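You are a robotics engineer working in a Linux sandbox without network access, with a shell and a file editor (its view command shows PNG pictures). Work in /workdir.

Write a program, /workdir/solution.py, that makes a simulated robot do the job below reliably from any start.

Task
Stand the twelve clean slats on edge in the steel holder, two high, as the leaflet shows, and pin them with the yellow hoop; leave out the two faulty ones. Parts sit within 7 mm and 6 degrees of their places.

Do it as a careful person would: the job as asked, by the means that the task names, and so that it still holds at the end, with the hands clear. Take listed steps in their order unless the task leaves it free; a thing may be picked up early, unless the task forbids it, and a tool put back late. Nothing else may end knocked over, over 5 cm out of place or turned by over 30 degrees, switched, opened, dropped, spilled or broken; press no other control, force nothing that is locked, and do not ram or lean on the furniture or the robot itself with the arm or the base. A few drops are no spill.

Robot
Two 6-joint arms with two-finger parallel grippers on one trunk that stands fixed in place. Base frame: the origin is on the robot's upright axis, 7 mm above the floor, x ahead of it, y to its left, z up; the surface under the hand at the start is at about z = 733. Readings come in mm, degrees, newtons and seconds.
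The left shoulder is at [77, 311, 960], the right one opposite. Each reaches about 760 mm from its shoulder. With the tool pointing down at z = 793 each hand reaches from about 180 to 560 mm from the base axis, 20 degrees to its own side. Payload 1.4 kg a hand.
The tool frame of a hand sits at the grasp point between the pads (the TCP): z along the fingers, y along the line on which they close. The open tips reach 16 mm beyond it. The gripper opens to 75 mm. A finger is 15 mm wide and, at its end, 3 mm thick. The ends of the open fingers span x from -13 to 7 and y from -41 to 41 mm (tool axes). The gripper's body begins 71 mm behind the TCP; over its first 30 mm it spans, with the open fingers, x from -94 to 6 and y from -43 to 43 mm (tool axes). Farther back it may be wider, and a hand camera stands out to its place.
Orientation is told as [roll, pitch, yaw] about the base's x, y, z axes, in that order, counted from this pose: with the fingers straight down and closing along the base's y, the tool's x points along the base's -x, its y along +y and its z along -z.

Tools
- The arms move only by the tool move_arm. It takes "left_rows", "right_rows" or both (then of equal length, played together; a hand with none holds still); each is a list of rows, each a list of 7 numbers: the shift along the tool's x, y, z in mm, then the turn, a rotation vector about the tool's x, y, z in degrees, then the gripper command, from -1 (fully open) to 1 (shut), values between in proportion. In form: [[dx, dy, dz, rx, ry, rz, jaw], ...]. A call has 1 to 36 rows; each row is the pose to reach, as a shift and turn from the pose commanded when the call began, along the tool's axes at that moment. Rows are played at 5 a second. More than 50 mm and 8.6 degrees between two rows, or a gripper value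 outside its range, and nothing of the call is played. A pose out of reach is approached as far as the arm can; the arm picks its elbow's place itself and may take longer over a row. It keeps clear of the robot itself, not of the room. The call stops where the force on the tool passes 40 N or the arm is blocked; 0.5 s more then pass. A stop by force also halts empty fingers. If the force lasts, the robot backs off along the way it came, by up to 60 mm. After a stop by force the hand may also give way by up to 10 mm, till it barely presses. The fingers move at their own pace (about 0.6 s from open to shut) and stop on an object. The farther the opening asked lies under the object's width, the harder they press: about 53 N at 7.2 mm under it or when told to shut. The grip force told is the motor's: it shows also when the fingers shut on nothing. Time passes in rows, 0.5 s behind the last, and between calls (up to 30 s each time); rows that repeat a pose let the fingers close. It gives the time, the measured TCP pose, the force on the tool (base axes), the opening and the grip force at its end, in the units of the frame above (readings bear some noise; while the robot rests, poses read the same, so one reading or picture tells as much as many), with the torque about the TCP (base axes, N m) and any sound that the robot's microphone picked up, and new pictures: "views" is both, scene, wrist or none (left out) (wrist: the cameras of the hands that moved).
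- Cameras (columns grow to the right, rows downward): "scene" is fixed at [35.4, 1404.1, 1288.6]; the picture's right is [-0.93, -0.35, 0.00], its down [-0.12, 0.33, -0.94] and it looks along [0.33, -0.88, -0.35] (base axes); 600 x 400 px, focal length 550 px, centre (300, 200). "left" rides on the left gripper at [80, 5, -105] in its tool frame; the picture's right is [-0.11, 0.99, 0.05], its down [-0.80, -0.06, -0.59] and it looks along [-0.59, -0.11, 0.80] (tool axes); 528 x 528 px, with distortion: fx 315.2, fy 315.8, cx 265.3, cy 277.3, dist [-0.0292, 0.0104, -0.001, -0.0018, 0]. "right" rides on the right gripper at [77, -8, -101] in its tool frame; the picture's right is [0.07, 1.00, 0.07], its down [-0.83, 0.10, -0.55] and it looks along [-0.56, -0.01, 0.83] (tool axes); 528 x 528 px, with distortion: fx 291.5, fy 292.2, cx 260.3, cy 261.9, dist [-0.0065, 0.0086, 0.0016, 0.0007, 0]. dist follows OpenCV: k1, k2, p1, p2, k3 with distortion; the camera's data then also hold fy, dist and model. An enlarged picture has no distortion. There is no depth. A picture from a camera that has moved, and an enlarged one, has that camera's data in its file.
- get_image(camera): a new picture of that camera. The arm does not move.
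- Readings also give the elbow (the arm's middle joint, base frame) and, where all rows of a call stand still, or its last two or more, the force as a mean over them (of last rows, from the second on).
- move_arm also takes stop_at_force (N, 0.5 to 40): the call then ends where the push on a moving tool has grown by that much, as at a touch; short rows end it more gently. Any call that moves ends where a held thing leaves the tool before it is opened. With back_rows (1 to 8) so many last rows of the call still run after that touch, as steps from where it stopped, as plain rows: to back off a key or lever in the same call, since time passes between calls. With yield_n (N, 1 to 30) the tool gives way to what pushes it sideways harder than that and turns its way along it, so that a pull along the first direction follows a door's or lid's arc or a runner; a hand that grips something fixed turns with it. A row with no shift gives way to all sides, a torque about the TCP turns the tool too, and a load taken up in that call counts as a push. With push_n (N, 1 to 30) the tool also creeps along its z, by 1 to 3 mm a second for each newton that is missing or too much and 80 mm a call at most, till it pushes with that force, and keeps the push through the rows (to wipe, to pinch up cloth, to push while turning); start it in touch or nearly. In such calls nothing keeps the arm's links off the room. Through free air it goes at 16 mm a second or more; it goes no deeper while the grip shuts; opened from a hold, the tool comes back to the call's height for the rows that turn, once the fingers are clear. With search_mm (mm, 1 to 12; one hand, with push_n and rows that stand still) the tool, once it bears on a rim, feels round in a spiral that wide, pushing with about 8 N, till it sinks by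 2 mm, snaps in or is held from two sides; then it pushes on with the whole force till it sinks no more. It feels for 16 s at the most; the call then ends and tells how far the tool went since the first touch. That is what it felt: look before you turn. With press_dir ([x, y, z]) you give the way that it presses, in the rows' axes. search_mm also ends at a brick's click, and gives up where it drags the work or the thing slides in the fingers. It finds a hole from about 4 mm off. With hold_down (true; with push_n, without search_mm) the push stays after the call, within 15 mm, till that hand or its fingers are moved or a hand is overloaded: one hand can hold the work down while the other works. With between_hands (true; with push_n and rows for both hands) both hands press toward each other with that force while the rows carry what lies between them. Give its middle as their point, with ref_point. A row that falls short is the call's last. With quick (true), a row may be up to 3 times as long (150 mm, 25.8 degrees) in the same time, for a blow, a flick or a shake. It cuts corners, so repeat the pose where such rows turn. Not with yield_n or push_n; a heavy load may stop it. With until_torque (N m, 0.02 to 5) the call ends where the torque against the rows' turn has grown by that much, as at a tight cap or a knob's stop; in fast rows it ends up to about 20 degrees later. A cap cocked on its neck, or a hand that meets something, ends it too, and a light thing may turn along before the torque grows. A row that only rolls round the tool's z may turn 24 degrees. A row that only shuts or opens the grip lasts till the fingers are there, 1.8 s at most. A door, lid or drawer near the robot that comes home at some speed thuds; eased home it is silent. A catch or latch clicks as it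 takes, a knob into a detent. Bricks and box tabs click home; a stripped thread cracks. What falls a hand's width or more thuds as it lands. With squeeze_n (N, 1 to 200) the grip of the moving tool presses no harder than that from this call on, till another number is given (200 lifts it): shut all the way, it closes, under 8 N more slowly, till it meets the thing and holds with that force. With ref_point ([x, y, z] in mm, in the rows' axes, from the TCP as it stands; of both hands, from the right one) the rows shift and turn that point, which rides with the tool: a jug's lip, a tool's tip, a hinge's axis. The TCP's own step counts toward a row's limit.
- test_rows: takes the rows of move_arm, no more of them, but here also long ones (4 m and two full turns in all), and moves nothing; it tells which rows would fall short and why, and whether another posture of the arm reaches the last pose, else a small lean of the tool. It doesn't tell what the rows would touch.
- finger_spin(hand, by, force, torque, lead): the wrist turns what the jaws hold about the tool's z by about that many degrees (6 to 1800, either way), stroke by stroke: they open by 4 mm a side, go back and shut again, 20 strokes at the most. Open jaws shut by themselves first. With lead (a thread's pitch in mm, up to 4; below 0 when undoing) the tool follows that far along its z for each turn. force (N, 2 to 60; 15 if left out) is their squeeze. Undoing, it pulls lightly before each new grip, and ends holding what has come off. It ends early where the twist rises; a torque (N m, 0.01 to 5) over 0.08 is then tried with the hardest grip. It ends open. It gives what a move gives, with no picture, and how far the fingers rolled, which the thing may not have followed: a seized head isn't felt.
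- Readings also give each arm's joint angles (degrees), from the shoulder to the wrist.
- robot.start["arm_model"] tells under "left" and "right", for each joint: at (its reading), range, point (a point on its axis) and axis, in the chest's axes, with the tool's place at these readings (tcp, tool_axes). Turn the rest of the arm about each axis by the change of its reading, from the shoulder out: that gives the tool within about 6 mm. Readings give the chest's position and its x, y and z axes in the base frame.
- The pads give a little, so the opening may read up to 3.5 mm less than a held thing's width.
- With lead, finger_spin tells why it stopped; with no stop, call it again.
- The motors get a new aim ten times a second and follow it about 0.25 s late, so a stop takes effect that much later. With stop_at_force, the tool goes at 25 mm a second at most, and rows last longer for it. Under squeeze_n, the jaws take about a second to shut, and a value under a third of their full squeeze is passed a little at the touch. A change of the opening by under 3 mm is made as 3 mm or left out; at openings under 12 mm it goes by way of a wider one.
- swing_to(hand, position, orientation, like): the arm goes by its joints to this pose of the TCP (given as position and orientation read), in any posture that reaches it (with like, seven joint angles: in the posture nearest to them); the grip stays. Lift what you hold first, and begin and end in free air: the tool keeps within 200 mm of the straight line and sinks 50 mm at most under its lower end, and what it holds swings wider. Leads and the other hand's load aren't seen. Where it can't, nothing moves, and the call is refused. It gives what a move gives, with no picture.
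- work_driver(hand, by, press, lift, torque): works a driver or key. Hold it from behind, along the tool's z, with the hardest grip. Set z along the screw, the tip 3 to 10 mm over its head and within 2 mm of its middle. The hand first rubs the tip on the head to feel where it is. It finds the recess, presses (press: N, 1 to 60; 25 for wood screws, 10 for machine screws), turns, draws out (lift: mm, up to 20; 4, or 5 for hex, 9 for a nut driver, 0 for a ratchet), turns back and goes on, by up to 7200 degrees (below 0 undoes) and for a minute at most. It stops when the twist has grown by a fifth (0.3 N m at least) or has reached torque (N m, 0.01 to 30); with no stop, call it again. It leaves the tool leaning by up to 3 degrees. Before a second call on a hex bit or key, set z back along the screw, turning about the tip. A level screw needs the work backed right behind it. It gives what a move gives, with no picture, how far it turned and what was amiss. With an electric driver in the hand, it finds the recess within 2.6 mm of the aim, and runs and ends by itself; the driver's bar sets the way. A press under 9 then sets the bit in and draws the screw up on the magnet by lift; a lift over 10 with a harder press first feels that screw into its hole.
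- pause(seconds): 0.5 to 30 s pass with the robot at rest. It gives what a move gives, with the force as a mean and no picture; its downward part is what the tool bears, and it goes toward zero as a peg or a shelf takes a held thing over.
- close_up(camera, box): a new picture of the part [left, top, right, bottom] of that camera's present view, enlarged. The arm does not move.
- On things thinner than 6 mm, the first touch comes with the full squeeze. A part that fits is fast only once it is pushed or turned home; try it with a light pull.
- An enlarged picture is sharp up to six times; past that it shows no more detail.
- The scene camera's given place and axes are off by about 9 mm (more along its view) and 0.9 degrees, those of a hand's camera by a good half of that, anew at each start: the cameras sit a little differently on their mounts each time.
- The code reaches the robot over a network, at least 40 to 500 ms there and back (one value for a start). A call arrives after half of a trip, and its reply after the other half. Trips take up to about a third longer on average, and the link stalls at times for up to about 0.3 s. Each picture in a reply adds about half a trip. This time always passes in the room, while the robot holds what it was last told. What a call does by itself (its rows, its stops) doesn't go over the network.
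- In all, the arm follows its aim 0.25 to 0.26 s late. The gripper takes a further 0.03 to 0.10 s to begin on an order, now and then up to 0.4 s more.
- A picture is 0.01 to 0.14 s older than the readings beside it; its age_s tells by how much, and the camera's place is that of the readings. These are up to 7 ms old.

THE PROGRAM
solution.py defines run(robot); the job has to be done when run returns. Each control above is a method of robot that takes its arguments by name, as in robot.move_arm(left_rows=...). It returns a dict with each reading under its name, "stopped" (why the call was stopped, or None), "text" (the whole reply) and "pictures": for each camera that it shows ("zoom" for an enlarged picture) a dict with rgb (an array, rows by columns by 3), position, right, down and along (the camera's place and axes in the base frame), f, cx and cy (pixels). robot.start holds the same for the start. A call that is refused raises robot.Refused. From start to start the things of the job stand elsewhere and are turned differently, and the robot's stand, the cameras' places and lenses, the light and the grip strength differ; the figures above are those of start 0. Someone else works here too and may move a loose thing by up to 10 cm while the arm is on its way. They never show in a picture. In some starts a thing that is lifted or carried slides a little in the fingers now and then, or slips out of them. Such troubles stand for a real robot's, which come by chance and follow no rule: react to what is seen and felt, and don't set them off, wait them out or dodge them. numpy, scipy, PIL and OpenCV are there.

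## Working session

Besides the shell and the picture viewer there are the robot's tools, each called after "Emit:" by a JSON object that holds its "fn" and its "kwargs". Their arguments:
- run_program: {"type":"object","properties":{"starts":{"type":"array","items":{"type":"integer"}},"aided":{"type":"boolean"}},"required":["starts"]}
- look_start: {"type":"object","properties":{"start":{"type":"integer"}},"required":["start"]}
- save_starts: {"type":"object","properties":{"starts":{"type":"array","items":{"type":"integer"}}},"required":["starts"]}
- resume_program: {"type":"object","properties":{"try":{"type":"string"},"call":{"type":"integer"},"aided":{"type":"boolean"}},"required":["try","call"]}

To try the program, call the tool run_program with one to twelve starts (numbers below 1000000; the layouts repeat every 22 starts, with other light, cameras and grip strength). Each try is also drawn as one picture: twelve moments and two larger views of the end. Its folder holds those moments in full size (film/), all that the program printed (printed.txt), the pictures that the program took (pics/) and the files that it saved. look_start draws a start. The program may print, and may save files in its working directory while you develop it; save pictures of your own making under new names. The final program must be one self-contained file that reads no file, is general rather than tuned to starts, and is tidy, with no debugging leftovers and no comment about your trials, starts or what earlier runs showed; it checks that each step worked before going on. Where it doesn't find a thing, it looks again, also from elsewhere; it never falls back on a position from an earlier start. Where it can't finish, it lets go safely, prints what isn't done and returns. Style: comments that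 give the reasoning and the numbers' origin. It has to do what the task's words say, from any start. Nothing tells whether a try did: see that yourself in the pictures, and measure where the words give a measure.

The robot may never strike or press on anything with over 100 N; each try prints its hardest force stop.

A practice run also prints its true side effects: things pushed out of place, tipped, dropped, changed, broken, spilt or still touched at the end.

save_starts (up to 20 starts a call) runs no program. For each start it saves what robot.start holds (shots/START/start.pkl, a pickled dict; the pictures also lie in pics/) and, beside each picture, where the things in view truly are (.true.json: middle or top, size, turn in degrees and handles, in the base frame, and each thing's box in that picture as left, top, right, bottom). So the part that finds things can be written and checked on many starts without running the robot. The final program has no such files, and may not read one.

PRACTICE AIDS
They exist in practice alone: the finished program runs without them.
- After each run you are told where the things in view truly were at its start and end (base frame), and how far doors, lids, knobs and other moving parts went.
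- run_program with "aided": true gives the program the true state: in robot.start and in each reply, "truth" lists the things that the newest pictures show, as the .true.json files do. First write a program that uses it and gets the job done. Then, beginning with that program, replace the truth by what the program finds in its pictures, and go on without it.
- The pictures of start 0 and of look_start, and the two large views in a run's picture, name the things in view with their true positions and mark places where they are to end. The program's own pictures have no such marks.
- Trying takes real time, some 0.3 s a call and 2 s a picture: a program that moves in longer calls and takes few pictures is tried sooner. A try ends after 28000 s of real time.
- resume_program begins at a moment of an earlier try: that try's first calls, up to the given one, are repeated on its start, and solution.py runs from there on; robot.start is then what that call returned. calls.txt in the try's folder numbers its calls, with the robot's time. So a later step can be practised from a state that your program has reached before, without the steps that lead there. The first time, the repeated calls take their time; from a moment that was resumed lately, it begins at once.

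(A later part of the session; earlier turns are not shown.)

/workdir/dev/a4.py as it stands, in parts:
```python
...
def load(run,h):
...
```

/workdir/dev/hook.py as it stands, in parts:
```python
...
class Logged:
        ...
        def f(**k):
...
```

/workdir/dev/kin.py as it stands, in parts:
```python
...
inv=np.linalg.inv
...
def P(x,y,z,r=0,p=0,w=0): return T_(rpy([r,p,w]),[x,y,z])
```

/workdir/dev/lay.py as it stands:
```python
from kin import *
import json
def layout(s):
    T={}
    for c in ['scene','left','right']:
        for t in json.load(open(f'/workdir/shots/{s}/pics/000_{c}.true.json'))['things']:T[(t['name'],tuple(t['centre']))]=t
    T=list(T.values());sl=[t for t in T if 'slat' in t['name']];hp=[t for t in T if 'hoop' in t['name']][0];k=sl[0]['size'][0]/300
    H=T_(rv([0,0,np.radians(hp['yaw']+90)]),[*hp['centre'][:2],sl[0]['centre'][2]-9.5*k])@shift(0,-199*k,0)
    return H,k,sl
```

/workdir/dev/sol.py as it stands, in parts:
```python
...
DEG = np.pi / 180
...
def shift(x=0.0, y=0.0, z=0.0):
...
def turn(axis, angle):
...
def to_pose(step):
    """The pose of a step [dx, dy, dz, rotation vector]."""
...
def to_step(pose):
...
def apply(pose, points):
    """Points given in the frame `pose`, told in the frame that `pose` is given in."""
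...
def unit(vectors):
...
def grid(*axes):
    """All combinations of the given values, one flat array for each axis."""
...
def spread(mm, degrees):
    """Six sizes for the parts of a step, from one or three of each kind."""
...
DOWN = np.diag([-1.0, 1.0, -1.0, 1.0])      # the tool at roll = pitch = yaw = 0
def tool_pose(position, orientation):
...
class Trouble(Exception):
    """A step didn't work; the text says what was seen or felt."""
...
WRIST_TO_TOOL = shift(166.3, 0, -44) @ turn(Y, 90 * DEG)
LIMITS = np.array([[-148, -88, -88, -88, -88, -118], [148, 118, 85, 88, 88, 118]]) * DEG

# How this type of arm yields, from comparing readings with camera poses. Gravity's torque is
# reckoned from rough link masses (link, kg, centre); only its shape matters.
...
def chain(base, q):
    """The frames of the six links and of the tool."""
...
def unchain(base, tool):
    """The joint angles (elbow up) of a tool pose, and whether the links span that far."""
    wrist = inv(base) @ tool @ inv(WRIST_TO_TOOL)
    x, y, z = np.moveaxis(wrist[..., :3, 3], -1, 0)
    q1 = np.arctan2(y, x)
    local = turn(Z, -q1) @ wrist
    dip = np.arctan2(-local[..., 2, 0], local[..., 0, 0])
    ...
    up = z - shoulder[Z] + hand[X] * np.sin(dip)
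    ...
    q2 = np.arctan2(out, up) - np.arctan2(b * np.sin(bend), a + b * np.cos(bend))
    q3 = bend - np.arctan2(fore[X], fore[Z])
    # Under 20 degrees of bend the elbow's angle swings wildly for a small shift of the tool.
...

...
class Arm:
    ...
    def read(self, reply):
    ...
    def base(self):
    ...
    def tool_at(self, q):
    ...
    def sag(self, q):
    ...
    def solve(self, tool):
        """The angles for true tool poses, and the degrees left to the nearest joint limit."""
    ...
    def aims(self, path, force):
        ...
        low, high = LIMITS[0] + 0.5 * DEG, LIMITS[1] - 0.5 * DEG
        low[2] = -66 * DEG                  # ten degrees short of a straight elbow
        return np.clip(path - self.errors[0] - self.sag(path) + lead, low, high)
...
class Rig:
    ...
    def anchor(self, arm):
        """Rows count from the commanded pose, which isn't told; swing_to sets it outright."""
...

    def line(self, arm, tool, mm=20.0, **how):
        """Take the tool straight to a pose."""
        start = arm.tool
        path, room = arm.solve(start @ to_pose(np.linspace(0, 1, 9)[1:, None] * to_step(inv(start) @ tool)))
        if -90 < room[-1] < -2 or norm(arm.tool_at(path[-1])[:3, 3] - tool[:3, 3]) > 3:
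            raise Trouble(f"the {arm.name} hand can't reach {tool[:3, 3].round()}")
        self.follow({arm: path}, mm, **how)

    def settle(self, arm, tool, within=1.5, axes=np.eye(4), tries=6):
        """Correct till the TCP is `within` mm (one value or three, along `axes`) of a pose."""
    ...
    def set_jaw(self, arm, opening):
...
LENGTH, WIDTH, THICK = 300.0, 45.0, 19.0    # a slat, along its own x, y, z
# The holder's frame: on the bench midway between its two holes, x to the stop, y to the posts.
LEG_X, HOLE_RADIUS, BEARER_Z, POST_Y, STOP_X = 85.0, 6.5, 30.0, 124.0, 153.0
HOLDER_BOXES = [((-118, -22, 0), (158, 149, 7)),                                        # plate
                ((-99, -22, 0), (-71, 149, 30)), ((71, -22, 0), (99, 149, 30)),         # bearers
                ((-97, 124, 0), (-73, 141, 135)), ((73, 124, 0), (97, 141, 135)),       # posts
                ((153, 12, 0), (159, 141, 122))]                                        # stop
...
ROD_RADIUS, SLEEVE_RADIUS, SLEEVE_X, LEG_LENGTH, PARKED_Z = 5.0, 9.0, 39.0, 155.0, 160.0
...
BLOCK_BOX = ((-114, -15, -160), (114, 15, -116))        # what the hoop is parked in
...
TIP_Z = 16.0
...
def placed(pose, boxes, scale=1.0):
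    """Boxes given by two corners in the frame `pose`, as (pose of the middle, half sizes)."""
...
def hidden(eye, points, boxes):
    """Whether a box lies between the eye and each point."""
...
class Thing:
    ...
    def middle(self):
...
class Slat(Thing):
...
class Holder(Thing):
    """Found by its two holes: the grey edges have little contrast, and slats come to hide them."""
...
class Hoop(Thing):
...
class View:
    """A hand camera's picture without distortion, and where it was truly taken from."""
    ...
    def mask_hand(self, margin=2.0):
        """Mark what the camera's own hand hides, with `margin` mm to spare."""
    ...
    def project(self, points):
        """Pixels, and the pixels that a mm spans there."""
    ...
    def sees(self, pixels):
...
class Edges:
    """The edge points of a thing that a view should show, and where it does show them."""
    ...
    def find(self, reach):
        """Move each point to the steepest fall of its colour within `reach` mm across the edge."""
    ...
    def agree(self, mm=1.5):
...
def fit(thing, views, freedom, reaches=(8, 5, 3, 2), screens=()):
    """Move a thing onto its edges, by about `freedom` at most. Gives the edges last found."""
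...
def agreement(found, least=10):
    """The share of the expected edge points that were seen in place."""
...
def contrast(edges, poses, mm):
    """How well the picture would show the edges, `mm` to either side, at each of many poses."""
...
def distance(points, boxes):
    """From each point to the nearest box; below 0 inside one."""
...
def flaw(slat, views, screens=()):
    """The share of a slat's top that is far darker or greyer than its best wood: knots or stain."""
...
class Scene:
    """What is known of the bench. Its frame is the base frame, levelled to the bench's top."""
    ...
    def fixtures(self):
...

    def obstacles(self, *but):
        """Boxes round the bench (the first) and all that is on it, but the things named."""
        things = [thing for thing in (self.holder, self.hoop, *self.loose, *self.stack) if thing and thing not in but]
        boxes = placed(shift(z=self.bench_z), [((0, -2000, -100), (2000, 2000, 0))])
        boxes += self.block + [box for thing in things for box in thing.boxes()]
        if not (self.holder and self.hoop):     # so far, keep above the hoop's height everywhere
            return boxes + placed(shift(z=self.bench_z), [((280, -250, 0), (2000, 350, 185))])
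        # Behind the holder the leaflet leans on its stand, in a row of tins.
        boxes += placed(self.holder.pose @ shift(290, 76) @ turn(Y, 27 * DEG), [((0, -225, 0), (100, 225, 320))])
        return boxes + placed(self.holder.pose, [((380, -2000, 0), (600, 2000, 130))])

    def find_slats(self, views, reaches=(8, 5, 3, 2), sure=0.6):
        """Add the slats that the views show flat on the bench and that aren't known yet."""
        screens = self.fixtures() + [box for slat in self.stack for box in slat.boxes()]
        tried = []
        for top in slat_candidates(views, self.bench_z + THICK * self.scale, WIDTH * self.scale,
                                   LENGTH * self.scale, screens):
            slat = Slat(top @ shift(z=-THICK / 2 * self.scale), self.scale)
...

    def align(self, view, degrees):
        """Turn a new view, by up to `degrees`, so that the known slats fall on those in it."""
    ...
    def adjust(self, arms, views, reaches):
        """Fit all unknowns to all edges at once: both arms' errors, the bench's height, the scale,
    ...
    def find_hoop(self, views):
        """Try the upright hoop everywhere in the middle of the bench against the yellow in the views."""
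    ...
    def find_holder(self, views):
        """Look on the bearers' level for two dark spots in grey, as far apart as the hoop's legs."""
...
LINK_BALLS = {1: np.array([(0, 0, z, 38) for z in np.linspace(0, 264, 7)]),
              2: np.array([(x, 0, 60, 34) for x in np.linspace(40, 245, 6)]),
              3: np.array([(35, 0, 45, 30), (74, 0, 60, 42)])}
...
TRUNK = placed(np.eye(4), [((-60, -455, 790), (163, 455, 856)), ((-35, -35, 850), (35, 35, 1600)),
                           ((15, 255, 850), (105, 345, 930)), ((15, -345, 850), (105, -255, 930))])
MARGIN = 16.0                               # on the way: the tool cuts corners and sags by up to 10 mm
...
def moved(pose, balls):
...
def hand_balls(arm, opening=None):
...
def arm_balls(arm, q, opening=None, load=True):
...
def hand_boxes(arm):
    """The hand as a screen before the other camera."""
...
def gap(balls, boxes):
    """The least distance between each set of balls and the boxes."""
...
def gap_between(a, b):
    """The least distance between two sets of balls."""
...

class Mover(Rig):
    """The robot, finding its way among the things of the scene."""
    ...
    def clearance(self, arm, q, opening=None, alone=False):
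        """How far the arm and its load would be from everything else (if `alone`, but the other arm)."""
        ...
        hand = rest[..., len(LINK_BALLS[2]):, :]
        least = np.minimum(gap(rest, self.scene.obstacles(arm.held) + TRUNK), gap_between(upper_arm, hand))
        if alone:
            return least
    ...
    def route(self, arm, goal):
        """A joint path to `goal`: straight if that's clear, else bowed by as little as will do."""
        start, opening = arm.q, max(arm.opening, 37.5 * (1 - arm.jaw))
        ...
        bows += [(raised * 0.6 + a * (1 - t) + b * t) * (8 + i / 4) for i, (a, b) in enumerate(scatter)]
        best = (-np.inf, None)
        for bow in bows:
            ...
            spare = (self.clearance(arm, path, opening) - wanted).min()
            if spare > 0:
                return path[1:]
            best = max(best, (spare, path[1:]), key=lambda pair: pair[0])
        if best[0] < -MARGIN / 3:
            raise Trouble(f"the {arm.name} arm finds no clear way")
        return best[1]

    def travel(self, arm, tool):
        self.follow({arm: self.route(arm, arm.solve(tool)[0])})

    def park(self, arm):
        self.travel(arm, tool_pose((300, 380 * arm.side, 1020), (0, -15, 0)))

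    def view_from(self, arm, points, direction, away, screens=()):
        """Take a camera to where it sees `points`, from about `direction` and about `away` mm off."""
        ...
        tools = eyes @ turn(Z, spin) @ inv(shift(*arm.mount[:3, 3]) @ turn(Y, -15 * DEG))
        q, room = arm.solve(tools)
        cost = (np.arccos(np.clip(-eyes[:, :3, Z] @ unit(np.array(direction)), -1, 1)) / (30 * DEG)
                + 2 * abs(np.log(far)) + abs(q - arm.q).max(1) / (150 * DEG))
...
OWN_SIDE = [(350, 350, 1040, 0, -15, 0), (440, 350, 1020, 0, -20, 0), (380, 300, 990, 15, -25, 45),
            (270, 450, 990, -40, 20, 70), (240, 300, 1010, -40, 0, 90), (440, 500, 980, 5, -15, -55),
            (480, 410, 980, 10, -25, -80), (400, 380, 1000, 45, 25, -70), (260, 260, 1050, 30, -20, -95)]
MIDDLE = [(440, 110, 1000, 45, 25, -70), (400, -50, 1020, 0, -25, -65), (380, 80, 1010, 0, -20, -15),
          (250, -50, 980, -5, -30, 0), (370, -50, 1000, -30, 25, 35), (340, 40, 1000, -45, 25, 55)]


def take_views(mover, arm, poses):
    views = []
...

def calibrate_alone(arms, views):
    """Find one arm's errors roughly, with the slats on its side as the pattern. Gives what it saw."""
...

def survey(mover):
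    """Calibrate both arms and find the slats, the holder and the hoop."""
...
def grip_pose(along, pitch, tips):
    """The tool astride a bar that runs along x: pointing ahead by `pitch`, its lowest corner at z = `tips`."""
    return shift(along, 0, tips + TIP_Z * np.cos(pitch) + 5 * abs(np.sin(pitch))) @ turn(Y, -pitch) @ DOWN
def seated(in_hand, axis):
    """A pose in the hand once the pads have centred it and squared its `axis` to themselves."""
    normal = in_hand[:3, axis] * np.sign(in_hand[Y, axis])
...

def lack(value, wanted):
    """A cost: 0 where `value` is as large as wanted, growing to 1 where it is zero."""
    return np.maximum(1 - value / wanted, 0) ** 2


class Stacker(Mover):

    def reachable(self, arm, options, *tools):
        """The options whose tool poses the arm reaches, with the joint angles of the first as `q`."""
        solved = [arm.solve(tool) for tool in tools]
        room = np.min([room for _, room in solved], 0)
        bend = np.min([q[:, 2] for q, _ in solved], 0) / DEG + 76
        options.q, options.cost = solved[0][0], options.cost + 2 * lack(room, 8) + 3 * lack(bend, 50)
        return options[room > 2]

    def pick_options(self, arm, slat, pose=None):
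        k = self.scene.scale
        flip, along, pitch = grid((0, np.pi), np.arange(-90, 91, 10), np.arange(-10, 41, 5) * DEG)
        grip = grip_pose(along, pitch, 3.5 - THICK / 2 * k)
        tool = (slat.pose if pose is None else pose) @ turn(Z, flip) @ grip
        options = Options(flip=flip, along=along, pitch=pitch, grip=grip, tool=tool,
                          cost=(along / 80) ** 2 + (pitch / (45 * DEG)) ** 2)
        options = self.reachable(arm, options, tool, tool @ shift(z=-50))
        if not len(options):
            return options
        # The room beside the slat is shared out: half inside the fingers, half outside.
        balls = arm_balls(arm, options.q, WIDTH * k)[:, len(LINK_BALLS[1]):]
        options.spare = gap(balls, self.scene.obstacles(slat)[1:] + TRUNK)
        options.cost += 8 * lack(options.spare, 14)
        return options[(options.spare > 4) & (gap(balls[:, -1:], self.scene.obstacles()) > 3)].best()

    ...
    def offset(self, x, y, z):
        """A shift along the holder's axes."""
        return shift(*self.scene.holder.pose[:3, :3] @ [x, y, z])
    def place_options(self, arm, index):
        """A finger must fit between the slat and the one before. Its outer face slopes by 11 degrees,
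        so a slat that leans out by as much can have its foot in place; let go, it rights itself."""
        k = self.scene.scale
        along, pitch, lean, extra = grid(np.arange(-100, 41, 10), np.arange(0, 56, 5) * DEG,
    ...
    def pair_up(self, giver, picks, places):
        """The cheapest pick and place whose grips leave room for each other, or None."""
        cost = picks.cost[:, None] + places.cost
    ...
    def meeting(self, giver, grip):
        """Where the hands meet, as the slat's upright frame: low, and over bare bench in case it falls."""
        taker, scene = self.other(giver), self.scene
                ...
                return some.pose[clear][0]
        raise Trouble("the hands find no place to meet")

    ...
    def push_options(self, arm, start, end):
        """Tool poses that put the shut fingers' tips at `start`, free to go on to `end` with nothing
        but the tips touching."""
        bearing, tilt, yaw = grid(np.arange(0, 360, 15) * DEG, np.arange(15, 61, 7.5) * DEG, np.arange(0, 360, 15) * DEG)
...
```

Emit:
{"fn": "resume_program", "kwargs": {"try": "011_start0", "call": 67, "aided": true}}

```text
start 0: the program ran to its end; ended at 205 s after 63 calls; force stops 0; side effects: none; picture: runs/013_start0/film.png
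truly, at the start (base frame, mm): clean slat middle [461.0, 176.0, 742.0], turned -7.0 degrees; clean slat middle [492.0, 266.0, 742.0], turned 3.0 degrees; clean slat middle [518.0, 409.0, 742.0], turned -7.0 degrees; clean slat middle [572.0, 521.0, 742.0], turned 2.0 degrees; clean slat middle [533.0, 618.0, 742.0], turned 1.0 degrees; clean slat middle [414.0, -125.0, 742.0], turned -5.0 degrees; clean slat middle [357.0, -212.0, 742.0], turned 7.0 degrees; clean slat middle [356.0, -304.0, 742.0], turned -3.0 degrees; clean slat middle [390.0, -490.0, 742.0], turned -24.0 degrees; clean slat middle [319.0, -574.0, 742.0], turned -15.0 degrees; clean slat middle [697.0, 283.0, 742.0], turned -93.0 degrees; clean slat middle [631.0, -150.0, 742.0], turned 79.0 degrees; yellow keeper hoop middle [444.0, 128.0, 816.0], turned -99.0 degrees; blue-grey slat middle [474.0, 351.0, 742.0], turned -8.0 degrees; knot-ridden slat middle [382.0, -380.0, 742.0], turned -9.0 degrees
truly, at the end (base frame, mm): clean slat middle [461.0, 176.0, 742.0], turned -7.0 degrees; clean slat middle [489.0, 266.0, 742.0], turned 3.0 degrees; clean slat middle [517.0, 409.0, 742.0], turned -7.0 degrees; clean slat middle [572.0, 521.0, 742.0], turned 2.0 degrees; clean slat middle [531.0, 617.0, 742.0], turned 1.0 degrees; clean slat middle [414.0, -125.0, 742.0], turned -5.0 degrees; clean slat middle [357.0, -212.0, 742.0], turned 7.0 degrees; clean slat middle [356.0, -304.0, 742.0], turned -3.0 degrees; clean slat middle [390.0, -490.0, 742.0], turned -24.0 degrees; clean slat middle [319.0, -574.0, 742.0], turned -15.0 degrees; clean slat middle [652.0, 237.0, 742.0], turned -102.0 degrees; clean slat middle [631.0, -150.0, 742.0], turned 79.0 degrees; yellow keeper hoop middle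 [444.0, 126.0, 816.0], turned -99.0 degrees; panel pins tin middle [886.0, 265.0, 762.0], turned -123.0 degrees; blue-grey slat middle [474.0, 351.0, 742.0], turned -8.0 degrees; knot-ridden slat middle [382.0, -380.0, 742.0], turned -9.0 degrees
-100 ([515.0, 613.0, 807.0], 1.0, 3, [791.0, 823.0])
([515.0, 613.0, 807.0], 1.0, 3, [791.0, 823.0]) 52.8
([533.0, 616.0, 742.0], 1.0)
-135 ([507.0, 611.0, 807.0], 2.0, 2, [792.0, 821.0])
([507.0, 611.0, 806.0], 2.0, 2, [792.0, 821.0]) 53.2
([531.0, 617.0, 742.0], 1.0)
([697.0, 283.0, 742.0], -93.0)
120 55 90 3 z -0.5 -1.0 v [-20.   1.   0.] hand [-17.9  -1.9  -0.5] slat pt [-18.3  -0.3   0. ] ([687.0, 282.0, 742.0], -97.0)
120 60 90 3 z 2.5 2.3 v [-21.9 -20.5   0. ] hand [-20.  -23.9  -0.2] slat pt [-14.1 -22.7   0. ] ([675.0, 259.0, 742.0], -98.0)
-120 58 90 3 z 0.8 0.3 v [-13.2  21.2   0. ] hand [-10.4  21.9  -0.5] slat pt [-10.2  19.5   0. ] ([669.0, 278.0, 742.0], -96.0)
110 45 90 3 z -1.9 -1.3 v [-23.5 -32.4   0. ] hand [-21.5 -35.3   0.6] slat pt [-18.6 -27.9   0. ] ([658.0, 249.0, 742.0], -100.0)
50 45 60 3 z -2.7 -2.5 v [-19.3 -23.    0. ] hand [-10.1 -18.4   0.2] slat pt [ -7.7 -11.7   0. ] ([652.0, 237.0, 742.0], -102.0)
```

```bash
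cd /workdir/dev
cat > c4.py <<'EOF'
import sys;sys.path.insert(0,'.')
exec(open('sol.py').read()+open('hook.py').read())
from lay import layout
import pickle
for s in (0,6):
    L=pickle.load(open(f'../runs/010_start{s}/log.pkl','rb'));H,k,sl=layout(s);T={}
    for n,a,r in L:
        for t in r.get('truth') or []:
            if 'slat' not in t['name'] or t['centre'][2]>800:T[t['name']]=t
    for n,t in T.items():print(s,n,apply(inv(H),t['centre']),t['size'],round(t['yaw']-np.arctan2(H[1,0],H[0,0])/DEG))
for s in (3,4,21):
    L=pickle.load(open(f'../runs/006_start{s}/log.pkl','rb'));H,k,sl=layout(s);T={}
    for n,a,r,c in L:
        for t in r.get('truth') or []:
            if t['centre'][2]>860:T[t['name']]=t
    for n,t in T.items():print(s,k,n,apply(inv(H),t['centre']),t['size'],round(t['yaw']-np.arctan2(H[1,0],H[0,0])/DEG))
for s in range(22):
    H,k,sl=layout(s);P=np.concatenate([apply(inv(H)@shift(*t['centre'])@turn(Z,t['yaw']*DEG),Slat.edges[0]*k) for t in sl]);print(s,P[(P[:,1]>-170)&(P[:,1]<290),0].max().round(),P[:,0].max().round(),P[:,0].min().round(),end=' | ')
EOF
export OMP_NUM_THREADS=1 OPENBLAS_NUM_THREADS=1; python3 c4.py; rm -f 006_start*.pkl; df -h /workdir | tail -1
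```

```text
0 yellow keeper hoop [  0.  190.4  83.1] [17.0, 172.0, 157.0] -90
0 staples tin [ 417.8 -357.    27.1] [74.0, 74.0, 53.0] -82
0 chalk tin [ 394.4 -503.5   40.1] [68.0, 68.0, 79.0] -102
0 slat row leaflet [389.1  47.5 141.1] [445.0, 204.0, 281.0] -93
6 yellow keeper hoop [  0.  201.7  86.6] [18.0, 182.0, 166.0] -90
6 panel pins tin [402.2 441.   32.6] [71.0, 71.0, 65.0] -81
21 1.0266666666666666 slat row leaflet [390.8 159.9 129.8] [412.0, 189.0, 260.0] -91
0 262.0 262.0 -177.0 | 1 263.0 324.0 -199.0 | 2 281.0 371.0 -175.0 | 3 251.0 261.0 -191.0 | 4 281.0 281.0 -174.0 | 5 255.0 255.0 -195.0 | 6 236.0 321.0 -198.0 | 7 262.0 262.0 -161.0 | 8 255.0 347.0 -182.0 | 9 242.0 271.0 -188.0 | 10 254.0 338.0 -196.0 | 11 335.0 344.0 -175.0 | 12 223.0 232.0 -199.0 | 13 263.0 263.0 -182.0 | 14 232.0 290.0 -198.0 | 15 263.0 297.0 -193.0 | 16 271.0 301.0 -193.0 | 17 257.0 270.0 -183.0 | 18 287.0 287.0 -184.0 | 19 366.0 366.0 -164.0 | 20 240.0 374.0 -197.0 | 21 250.0 250.0 -178.0 | /dev/vda        252G  2.0G   80G   3% /
```

```bash
cd /workdir && python3 - <<'EOF'
import re
def sub(p,a,b):
    s=open(p).read();assert a in s,(p,a);open(p,'w').write(s.replace(a,b))
p='src/d_survey.py'
s=open(p).read();i=s.index('    def obstacles');j=s.index('    def find_slats')
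s=s[:i]+'''    def obstacles(self, *but):
        """Boxes round all the job's things but those named."""
        things = (self.holder, self.hoop, *self.loose, *self.stack)
        return self.block + [box for thing in things if thing and thing not in but for box in thing.boxes()]

    def bench(self):
        return placed(shift(z=self.bench_z), [((0, -2000, -100), (2000, 2000, 0))])

    def unsurveyed(self):
        """Where a passing hand has no business: the row of tins and the leaning leaflet behind
        the holder, or, till that is found, the whole middle up to the hoop's height."""
        if not (self.holder and self.hoop):
            return placed(shift(z=self.bench_z), [((280, -250, 0), (2000, 350, 185))])
        return (placed(self.holder.pose @ shift(285) @ turn(Y, 27 * DEG), [((0, -200, 0), (100, 400, 320))])
                + placed(self.holder.pose, [((355, -2000, 0), (600, 2000, 130))]))

'''+s[j:]
open(p,'w').write(s)
sub('src/c_vision.py','30.0, 124.0, 153.0','30.0, 122.7, 153.0')
sub('src/c_vision.py','((-97, 124, 0), (-73, 141, 135)), ((73, 124, 0), (97, 141, 135)),','((-97, 123, 0), (-73, 141, 135)), ((73, 123, 0), (97, 141, 135)),')
p='src/e_paths.py'
sub(p,'''        least = np.minimum(gap(rest, self.scene.obstacles(arm.held) + TRUNK), gap_between(upper_arm, hand))
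''','''        boxes = self.scene.obstacles(arm.held) + self.scene.bench() + self.scene.unsurveyed() + TRUNK
        least = np.minimum(gap(rest, boxes), gap_between(upper_arm, hand))
''')
sub(p,'''        """A joint path to `goal`: straight if that's clear, else bowed by as little as will do."""''','''        """A joint path to `goal`, straight if that's clear, else bowed by as little as will do,
        and by how much it's clearer than wanted."""''')
sub(p,'''            if spare > 0:
                return path[1:]
            best = max(best, (spare, path[1:]), key=lambda pair: pair[0])
        if best[0] < -MARGIN / 3:
            raise Trouble(f"the {arm.name} arm finds no clear way")
        return best[1]

    def travel(self, arm, tool):
        self.follow({arm: self.route(arm, arm.solve(tool)[0])})

    def park(self, arm):
        self.travel(arm, tool_pose((300, 380 * arm.side, 1020), (0, -15, 0)))
''','''            best = max(best, (path[1:], spare), key=lambda pair: pair[1])
            if spare > 0:
                break
        return best

    def travel(self, arm, tool, make_way=True):
        """Go to a pose through free air. The other arm makes way if it must and has nothing to hold."""
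        goal, other = arm.solve(tool)[0], self.other(arm)
        make_way = make_way and not other.held
        if make_way and gap_between(arm_balls(arm, goal), arm_balls(other, other.q)) < 2 * MARGIN:
            self.park(other)
        path, spare = self.route(arm, goal)
        if make_way and spare < 0:
            self.park(other)
            path, spare = self.route(arm, goal)
        if spare < -MARGIN / 3:
            raise Trouble(f"the {arm.name} arm finds no clear way")
        self.follow({arm: path})

    def park(self, arm):
        self.travel(arm, tool_pose((300, 380 * arm.side, 1020), (0, -15, 0)), make_way=False)
''')
sub(p,"best = (-np.inf, None)","best = (None, -np.inf)")
sub(p,'''class Mover(Rig):''','''def lack(value, wanted):
    """A cost: 0 where `value` is as large as wanted, growing to 1 where it is zero."""
    return np.maximum(1 - value / wanted, 0) ** 2


class Options:
    """Ways to do a step, as arrays of equal length; indexing picks among them."""

    def __init__(self, **arrays):
        vars(self).update(arrays)

    def __len__(self):
        return len(self.cost)

    def __getitem__(self, index):
        return Options(**{name: values[index] for name, values in vars(self).items()})

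    def best(self, count=None):
        return self[np.argsort(self.cost)[:count]]

    def in_reach(self, arm, *tools):
        """The options whose tool poses the arm reaches, with the joint angles of the first as `q`."""
        solved = [arm.solve(tool) for tool in tools]
        room = np.min([room for _, room in solved], 0)
        bend = np.min([q[:, 2] for q, _ in solved], 0) - STRAIGHT
        self.q, self.cost = solved[0][0], self.cost + 2 * lack(room, 8) + 3 * lack(bend, 50 * DEG)
        return self[room > 2]


class Mover(Rig):''')
s=open(p).read();i=s.index('        q, room = arm.solve(tools)\n')
s=s[:i]+'''        askew = np.arccos(np.clip(-eyes[:, :3, Z] @ unit(np.array(direction)), -1, 1))
        options = Options(tool=tools, eye=eyes[:, None, :3, 3], cost=askew / (30 * DEG) + 2 * abs(np.log(far)))
        options = options.in_reach(arm, tools)
        options.cost += abs(options.q - arm.q).max(1) / (150 * DEG)
        options = options.best(900)
        self.set_jaw(arm, 75)
        lens = View(arm, self.robot.start["pictures"][arm.name], arm.told_mount)
        seen = lens.sees(lens.project(apply(arm.tool @ inv(options.tool), points))[0])
        seen &= ~hidden(options.eye, points + 0 * options.eye, [*screens, *hand_boxes(self.other(arm))])
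        options.cost -= 8 * seen.mean(1)
        options = options.best()
        for first in range(0, len(options), 30):
            some = options[first:first + 30]
            clear = self.clearance(arm, some.q, 75) > 2 * MARGIN
            if clear.any():
                return self.travel(arm, some.tool[clear][0])
        raise Trouble(f"the {arm.name} camera finds no place to look from")


'''
open(p,'w').write(s)
p='src/b_arm.py'
sub(p,'''118]]) * DEG
''','''118]]) * DEG
STRAIGHT = -np.arctan2(245, 60)             # the elbow's angle with the arm stretched
''')
sub(p,"q3 = bend - np.arctan2(fore[X], fore[Z])","q3 = bend + STRAIGHT")
sub(p,"low[2] = -66 * DEG                  # ten degrees short of a straight elbow","low[2] = STRAIGHT + 10 * DEG")
sub(p,'''        """Take the tool straight to a pose."""
        start = arm.tool
        path, room = arm.solve(start @ to_pose(np.linspace(0, 1, 9)[1:, None] * to_step(inv(start) @ tool)))
        if -90 < room[-1] < -2 or norm(arm.tool_at(path[-1])[:3, 3] - tool[:3, 3]) > 3:
            raise Trouble(f"the {arm.name} hand can't reach {tool[:3, 3].round()}")
''','''        """Take the tool straight to a pose, or through several."""
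        poses = np.concatenate([start @ to_pose(np.linspace(0, 1, 9)[1:, None] * to_step(inv(start) @ end))
                                for start, end in zip((arm.tool, *tools), tools)])
        path, room = arm.solve(poses)
        if -90 < room[-1] < -2 or norm(arm.tool_at(path[-1])[:3, 3] - poses[-1, :3, 3]) > 3:
            raise Trouble(f"the {arm.name} hand can't reach {poses[-1, :3, 3].round()}")
''')
sub(p,"def line(self, arm, tool, mm=20.0, **how):","def line(self, arm, *tools, mm=20.0, **how):")

p='src/f_look.py'
s=open(p).read();i=s.index('def take_views');j=s.index('def calibrate_alone');k=s.index('def survey')
s=s[:i]+s[j:k]+'''class Surveyor(Mover):

    def take_views(self, arm, poses):
        views = []
        self.set_jaw(arm, 75)
        for x, y, z, roll, pitch, yaw in poses:
            self.travel(arm, tool_pose((x, y * arm.side, z), (roll * arm.side, pitch, yaw * arm.side)))
            views.append(self.look(arm))
        self.park(arm)
        return views

    def survey(self):
        """Calibrate both arms and find the slats, the holder and the hoop."""
        scene, views = self.scene, []
        for arm in self.arms:
            self.anchor(arm)
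        self.park(self.right)
        for arm in self.arms:
            own = self.take_views(arm, OWN_SIDE)
            seen = calibrate_alone(self.arms, own)
            scene.loose += [slat for slat in seen.loose if slat.middle[Y] * arm.side > 0]
            scene.bench_z, scene.scale = seen.bench_z, seen.scale
            views += own
        scene.adjust(self.arms, views, (6, 6, 4, 3))
        for arm in self.arms:
            for view in self.take_views(arm, MIDDLE):
                scene.align(view, 2)
                views.append(view)
        scene.adjust(self.arms, views, (6, 4, 3))
        for view in views:
            view.mask_hand()
        scene.find_hoop(views)
        scene.find_holder(views)
        scene.loose = []
        scene.find_slats(views)
        scene.adjust(self.arms, views, (3, 2, 2))
        for slat in scene.loose:
            slat.flaw = flaw(slat, views, scene.fixtures())
        if scene.missing():
            self.look_again(self.left)

    def look_again(self, first):
        """Bring the slats' places up to date, looking from more places while any is missing."""
        for arm, poses in ((first, OWN_SIDE), (self.other(first), OWN_SIDE), (first, MIDDLE)):
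            self.scene.update_slats(self.take_views(arm, poses))
            if not self.scene.missing():
                return

    def measure_held(self, arm, views):
        """Find how the held thing sits between the pads now: it may have slid."""
        thing, screens = arm.held, self.scene.obstacles(arm.held) + hand_boxes(arm)
        freedom = (SLIDE.reshape(2, 3) @ arm.in_hand[:3, :3] ** 2).ravel()
        thing.pose = arm.tool @ arm.in_hand
        x, z, pitch = grid(np.arange(-32, 33, 4), np.arange(-6, 13, 3), np.arange(-24, 25, 1.5) * DEG)
        slid = arm.tool @ shift(x, 0, z) @ turn(Y, pitch) @ arm.in_hand
        score = sum(contrast(Edges(view, thing, screens), slid, 2.5) for view in views)
        results = []
        for doubt, thing.pose in ((0, thing.pose), (3.5, slid[np.argmax(score)])):
            found = fit(thing, views, freedom, (5, 3, 2), screens)
            results.append((sum(edges.agree().sum() for edges in found) - doubt, agreement(found), thing.pose))
        _, share, thing.pose = max(results, key=lambda result: result[0])
        if share < 0.35:
            thing.pose = arm.tool @ arm.in_hand
            return False
        arm.in_hand = inv(arm.tool) @ thing.pose
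        return True


'''
s=s.replace('''(340, 40, 1000, -45, 25, 55)]
''','''(340, 40, 1000, -45, 25, 55)]
SLIDE = spread((12, 0.4, 6), (0.3, 8, 0.3))     # how a thing can move between the pads, in the tool's axes
''')
open(p,'w').write(s)
sub('src/d_survey.py','''    def align(self''','''    def missing(self):
        return 14 - len(self.loose) - len(self.stack)

    def update_slats(self, views):
        """Forget the slats that the views show to be gone, and add those that have turned up."""
        screens = self.obstacles(*self.loose)
        for slat in list(self.loose):
            found = [Edges(view, slat, screens).find(3) for view in views]
            if sum(len(edges.found) for edges in found) > 60 and agreement(found) < 0.55:
                self.loose.remove(slat)
        known = len(self.loose)
        self.find_slats(views)
        for slat in self.loose[known:]:
            slat.flaw = flaw(slat, views, screens)

    def align(self''')
EOF
cat > src/g_slats.py <<'EOF'
# ---------------------------------------------------------------------------
# A slat's way: one hand picks it up across its width and holds it out; the other takes it
# by its upper edge and stands it in the holder. No wrist could roll it alone this near the bench.
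# ---------------------------------------------------------------------------

ON_EDGE = turn(X, 90 * DEG)                 # a slat's own frame in an upright one
SLAT_POINTS = np.stack(grid((-165, -150, -50, 50, 150, 165), (-24, 24), (-10, 10)), -1)     # to have in view


def grip_pose(along, pitch, tips):
    """The tool astride a bar that runs along x: pointing ahead by `pitch`, its lowest corner at z = `tips`."""
    return shift(along, 0, tips + TIP_Z * np.cos(pitch) + 5 * abs(np.sin(pitch))) @ turn(Y, -pitch) @ DOWN


def seated(in_hand, axis):
    """A pose in the hand once the pads have centred it and squared its `axis` to themselves."""
    normal = in_hand[:3, axis] * np.sign(in_hand[Y, axis])
    pose = to_pose(np.r_[0, 0, 0, np.cross(normal, [0, 1, 0])]) @ in_hand
    return shift(y=-pose[Y, 3]) @ pose


def lower_balls(arm, q, opening):
    """The balls of the forearm and the empty hand."""
    return arm_balls(arm, q, opening, load=False)[..., len(LINK_BALLS[1]):, :]


class Stacker(Surveyor):

    def pick_options(self, arm, slat, pose):
        k = self.scene.scale
        flip, along, pitch = grid((0, np.pi), np.arange(-130, 131, 10) * k, np.arange(-20, 41, 5) * DEG)
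        grip = grip_pose(along, pitch, 3 - THICK / 2 * k)
        tool = pose @ turn(Z, flip) @ grip
        options = Options(flip=flip, along=along, grip=grip, tool=tool,
                          cost=(along / 80) ** 2 + (pitch / (45 * DEG)) ** 2).in_reach(arm, tool, tool @ shift(z=-50))
        # The room beside the slat is shared out later: half inside the fingers, half outside.
        balls = lower_balls(arm, options.q, WIDTH * k)
        above = lower_balls(arm, arm.solve(options.tool @ shift(z=-45))[0], WIDTH * k)
        options.spare = gap(np.concatenate([balls, (balls + above) / 2, above], 1), self.scene.obstacles(slat) + TRUNK)
        options.cost += 10 * lack(options.spare, 14)
        return options[(options.spare > 4) & (gap(balls[:, -1:], self.scene.bench()) > 3)].best()

    def slot(self, index):
        """The upright frame of a place in the stack."""
        (layer, place), k = divmod(index, 6), self.scene.scale
        return self.scene.holder.pose @ shift((STOP_X - LENGTH / 2) * k - 1, (POST_Y - THICK * (place + 0.5)) * k,
                                              (BEARER_Z + WIDTH * (layer + 0.5)) * k)

    def offset(self, x, y, z):
        """A shift along the holder's axes."""
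        return shift(*self.scene.holder.pose[:3, :3] @ [x, y, z])

    def place_options(self, arm, index):
        """A finger must fit between the slat and the one before. Its outer face slopes by 11 degrees,
        so a slat that leans out by 12 can have its foot in place. Let go, it rights itself: it
        would tip over only beyond atan(19 / 45) = 23 degrees."""
        k = self.scene.scale
        along, pitch, lean, extra = grid(np.arange(-130, 41, 10) * k, np.arange(0, 51, 5) * DEG,
                                         np.array([12] if index == 11 else [12, 6, 0]) * DEG,
                                         (0, 7, 14) if index % 6 < 2 else (0,))
        out = extra + np.maximum(0, (index % 6 > 0) * 8.5 - WIDTH * k * np.sin(lean))
        foot = shift(0, -THICK / 2 * k, -WIDTH / 2 * k)
        stand = self.slot(index) @ shift(y=-out) @ foot @ turn(X, lean) @ inv(foot)
        grip = grip_pose(along, pitch, WIDTH / 2 * k - 15)
        options = Options(along=along, out=out, stand=stand, grip=grip,
                          cost=(along / 70) ** 2 + (pitch / (45 * DEG)) ** 2 + (out > 0) + out / 10)
        options = options.in_reach(arm, stand @ grip, self.offset(-20, -20, 55) @ stand @ grip)
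        balls = lower_balls(arm, options.q, THICK * k + 4)
        options.spare = np.minimum(gap(balls, self.scene.fixtures() + TRUNK), gap(balls[:, -1:], self.scene.obstacles()))
        options.cost += 6 * lack(options.spare, 10)
        return options[options.spare > 3].best()

    def pair_up(self, giver, picks, places):
        """The cheapest pick and place whose grips leave room for each other, or None."""
        taker, k = self.other(giver), self.scene.scale
        giving, taking = hand_balls(giver, WIDTH * k + 10), hand_balls(taker, THICK * k + 14)
        cost = picks.cost[:, None] + places.cost
        apart = np.argwhere(abs(picks.along[:, None] - places.along) > 42)
        for i, j in apart[np.argsort(cost[tuple(apart.T)])[:400]]:
            if gap_between(moved(turn(X, 90 * DEG * taker.side) @ picks.grip[i], giving),
                           moved(places.grip[j], taking)) > 14:
                return picks[i], places[j]
        return None

    def shut_on(self, arm, width):
        """Shut the fingers and check that they met something that wide; the pads give by up to 3.5 mm."""
        self.grip(arm, 0)
        if arm.opening > width * self.scene.scale + 0.5:
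            self.grip(arm, 0)
        if not -4.5 < arm.opening - width * self.scene.scale < 2.5:
            raise Trouble(f"the {arm.name} fingers shut to {arm.opening} mm")

    def pick(self, arm, slat, way):
        scene = self.scene
        self.set_jaw(arm, WIDTH * scene.scale + np.clip(way.spare, 6, 22))
        self.travel(arm, way.tool @ shift(z=-50))
        edges = Edges(self.look(arm), slat, scene.obstacles(slat)).find(4)
        if edges.agree(2.5).sum() < 0.5 * len(edges.found):
            raise Trouble("the slat isn't where it was")
        self.settle(arm, way.tool @ shift(z=-24), (5, np.clip(way.spare / 5, 1, 3), 5), way.tool, 4)
        self.line(arm, way.tool, mm=12)
        if arm.tool[Z, 3] > way.tool[Z, 3] + 2.5:
            self.line(arm, way.tool, touching=True)
        if arm.tool[Z, 3] > way.tool[Z, 3] + 7:
            raise Trouble("a finger came down on something")
        self.shut_on(arm, WIDTH)
        scene.loose.remove(slat)
        slat.lying = False
        arm.held, arm.in_hand = slat, seated(inv(arm.tool) @ slat.pose @ turn(Z, way.flip), Y)
        self.line(arm, shift(z=12) @ way.tool @ shift(z=-25))

    def meeting(self, giver, grip):
        """Where the hands meet, as the slat's upright frame: low, and over bare bench in case it falls."""
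        taker, scene = self.other(giver), self.scene
        x, y, z, yaw, pitch, roll = grid(np.arange(330, 560, 45), np.arange(-280, 281, 40), np.arange(70, 280, 40),
                                         np.array([-25, 0, 25]) * DEG, np.array([-15, 0]) * DEG,
                                         np.array([30, 45, 60]) * DEG)
        pose = shift(x, y, scene.bench_z + z) @ turn(Z, yaw) @ turn(Y, pitch) @ turn(X, -roll * taker.side)
        giving = pose @ turn(X, 90 * DEG * taker.side) @ inv(giver.in_hand)
        below = apply(pose, [(-130, 0, 0), (0, 0, 0), (130, 0, 0)]) * [1, 1, 0] + [0, 0, scene.bench_z + 5]
        cost = (z / 100 + abs(yaw) + 2 * abs(pitch) + abs(roll - 45 * DEG)
                + 2 * lack(np.maximum(distance(below, scene.fixtures()), 0), 60).mean(1)
                + 0.5 * lack(np.maximum(distance(below, scene.obstacles()), 0), 60).mean(1))
        options = Options(pose=pose, cost=cost).in_reach(giver, giving, giving @ shift(z=-45))
        options.q_giver = options.q
        options = options.in_reach(taker, options.pose @ grip, options.pose @ grip @ shift(z=-55)).best()
        for first in range(0, len(options), 30):
            some = options[first:first + 30]
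            clear = ((self.clearance(giver, some.q_giver, 70, alone=True) > MARGIN + 6)
                     & (self.clearance(taker, some.q, 50, alone=True) > MARGIN + 6))
            if clear.any():
                return some.pose[clear][0]
        raise Trouble("the hands find no place to meet")

    def hand_over(self, giver, grip):
        taker, slat, k = self.other(giver), giver.held, self.scene.scale
        upright = turn(X, -90 * DEG * taker.side)
        pose = self.meeting(giver, grip)
        self.travel(giver, pose @ inv(giver.in_hand @ upright))
        self.set_jaw(taker, THICK * k + 22)
        self.travel(taker, pose @ grip @ shift(z=-55))
        if not self.measure_held(giver, [self.look(taker)]):
            raise Trouble("the slat that is held out can't be made out")
        tool = slat.pose @ upright @ grip
        self.settle(taker, tool, (4, 2.5, 1.5), tool, 4)
        self.shut_on(taker, THICK)
        taker.held, taker.in_hand = slat, seated(inv(taker.tool) @ giver.tool @ giver.in_hand @ upright @ ON_EDGE, Z)
        giver.held = None
        self.grip(giver, WIDTH * k + 18)
        self.line(giver, giver.tool @ shift(z=-45))

    def place(self, arm, way):
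        scene, slat, other = self.scene, arm.held, self.other(arm)
        stand = way.stand @ ON_EDGE
        above = self.offset(-20, -20, 55) @ stand
        self.travel(arm, above @ inv(arm.in_hand))
        self.view_from(other, apply(above, SLAT_POINTS * scene.scale), (-0.2, other.side, 1), 270, scene.fixtures())
        if not self.measure_held(arm, [self.look(other)]):
            raise Trouble("the slat over the holder can't be made out")
        tool = stand @ inv(arm.in_hand)
        self.line(arm, self.offset(-6, -5, 9) @ tool)
        self.settle(arm, self.offset(-1, -2, 4) @ tool, (2.5, 2, 2), scene.holder.pose, 3)
        if not way.out:     # the slat's foot closes up the row; one slat slides at about its weight, 1.3 N
            self.line(arm, self.offset(0, 0.5, 3) @ tool, force=1.5 * scene.holder.pose[:3, Y])
        self.line(arm, self.offset(0, -0.3, -2) @ tool, mm=5, touching=True)
        if arm.tool[Z, 3] > tool[Z, 3] + 1.5:
            self.line(arm, self.offset(-1, -1, -3) @ tool, touching=True)
        self.grip(arm, THICK * scene.scale + 3.5)
        arm.held = None
        slat.pose = self.slot(len(scene.stack)) @ shift(y=-way.out) @ ON_EDGE
        scene.stack.append(slat)
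        self.line(arm, shift(z=12) @ tool, self.offset(-3, 0, 26) @ tool, self.offset(-20, -20, 55) @ tool, mm=9)

    def push_options(self, arm, start, end):
        """Tool poses that put the shut fingers' tips at `start`, free to go on to `end` with nothing
        but the tips touching."""
        bearing, tilt, yaw = grid(np.arange(0, 360, 15) * DEG, np.arange(15, 61, 7.5) * DEG, np.arange(0, 360, 15) * DEG)
        tool = shift(*start) @ turn(Z, bearing) @ turn(Y, -tilt) @ turn(Z, yaw - bearing) @ DOWN @ shift(z=-TIP_Z)
        options = Options(tool=tool, cost=(tilt / (60 * DEG)) ** 2 + 2 * (tool[:, :3, X] @ unit(end - start)) ** 2)
        options = options.in_reach(arm, shift(*end - start) @ tool, tool, shift(z=25) @ tool @ shift(z=-25)).best(600)
        balls = lower_balls(arm, options.q, 0)
        back = norm(balls[..., :3] - end, axis=-1)
        room = distance(balls[..., :3], self.scene.obstacles() + self.scene.bench() + TRUNK) - balls[..., 3]
        options.spare = np.where(back > 18, room / np.minimum(back, 70), 1).min(1)
        options.cost += 6 * lack(options.spare, 0.25)
        return options[options.spare > 0.05].best()

    def push(self, index, spot, axis, force):
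        """Push a standing slat home along an axis of the holder, at a `spot` of its upright frame."""
        slat, slot = self.scene.stack[index], self.slot(index)
        way_in = slot[:3, axis]
        stroke = (slot[:3, 3] - slat.middle) @ way_in
        was, slat.pose = slat.pose, shift(*stroke * way_in) @ slat.pose
        end = apply(slat.pose @ inv(ON_EDGE), np.multiply(spot, self.scene.scale)) - 3 * way_in
        ways = {arm: self.push_options(arm, end - (stroke + 9) * way_in, end) for arm in self.arms}
        slat.pose = was
        arm = min(self.arms, key=lambda arm: ways[arm].cost.min(initial=np.inf))
        if not len(ways[arm]):
            raise Trouble("no hand gets at the slat to push it home")
        tool = ways[arm].tool[0]
        clear = shift(z=25) @ tool @ shift(z=-25)
        self.set_jaw(arm, 0)
        self.travel(arm, clear)
        self.settle(arm, tool, (4, 3, 1.5), slot, 4)
        self.line(arm, shift(*(stroke + 10) * way_in) @ tool, mm=5, force=force * way_in)
        self.line(arm, tool, clear, mm=12, touching=True)

    def inspect(self, index):
        """Look at a slat in the holder from the open side. Gives its step from its place."""
        scene, slat = self.scene, self.scene.stack[index]
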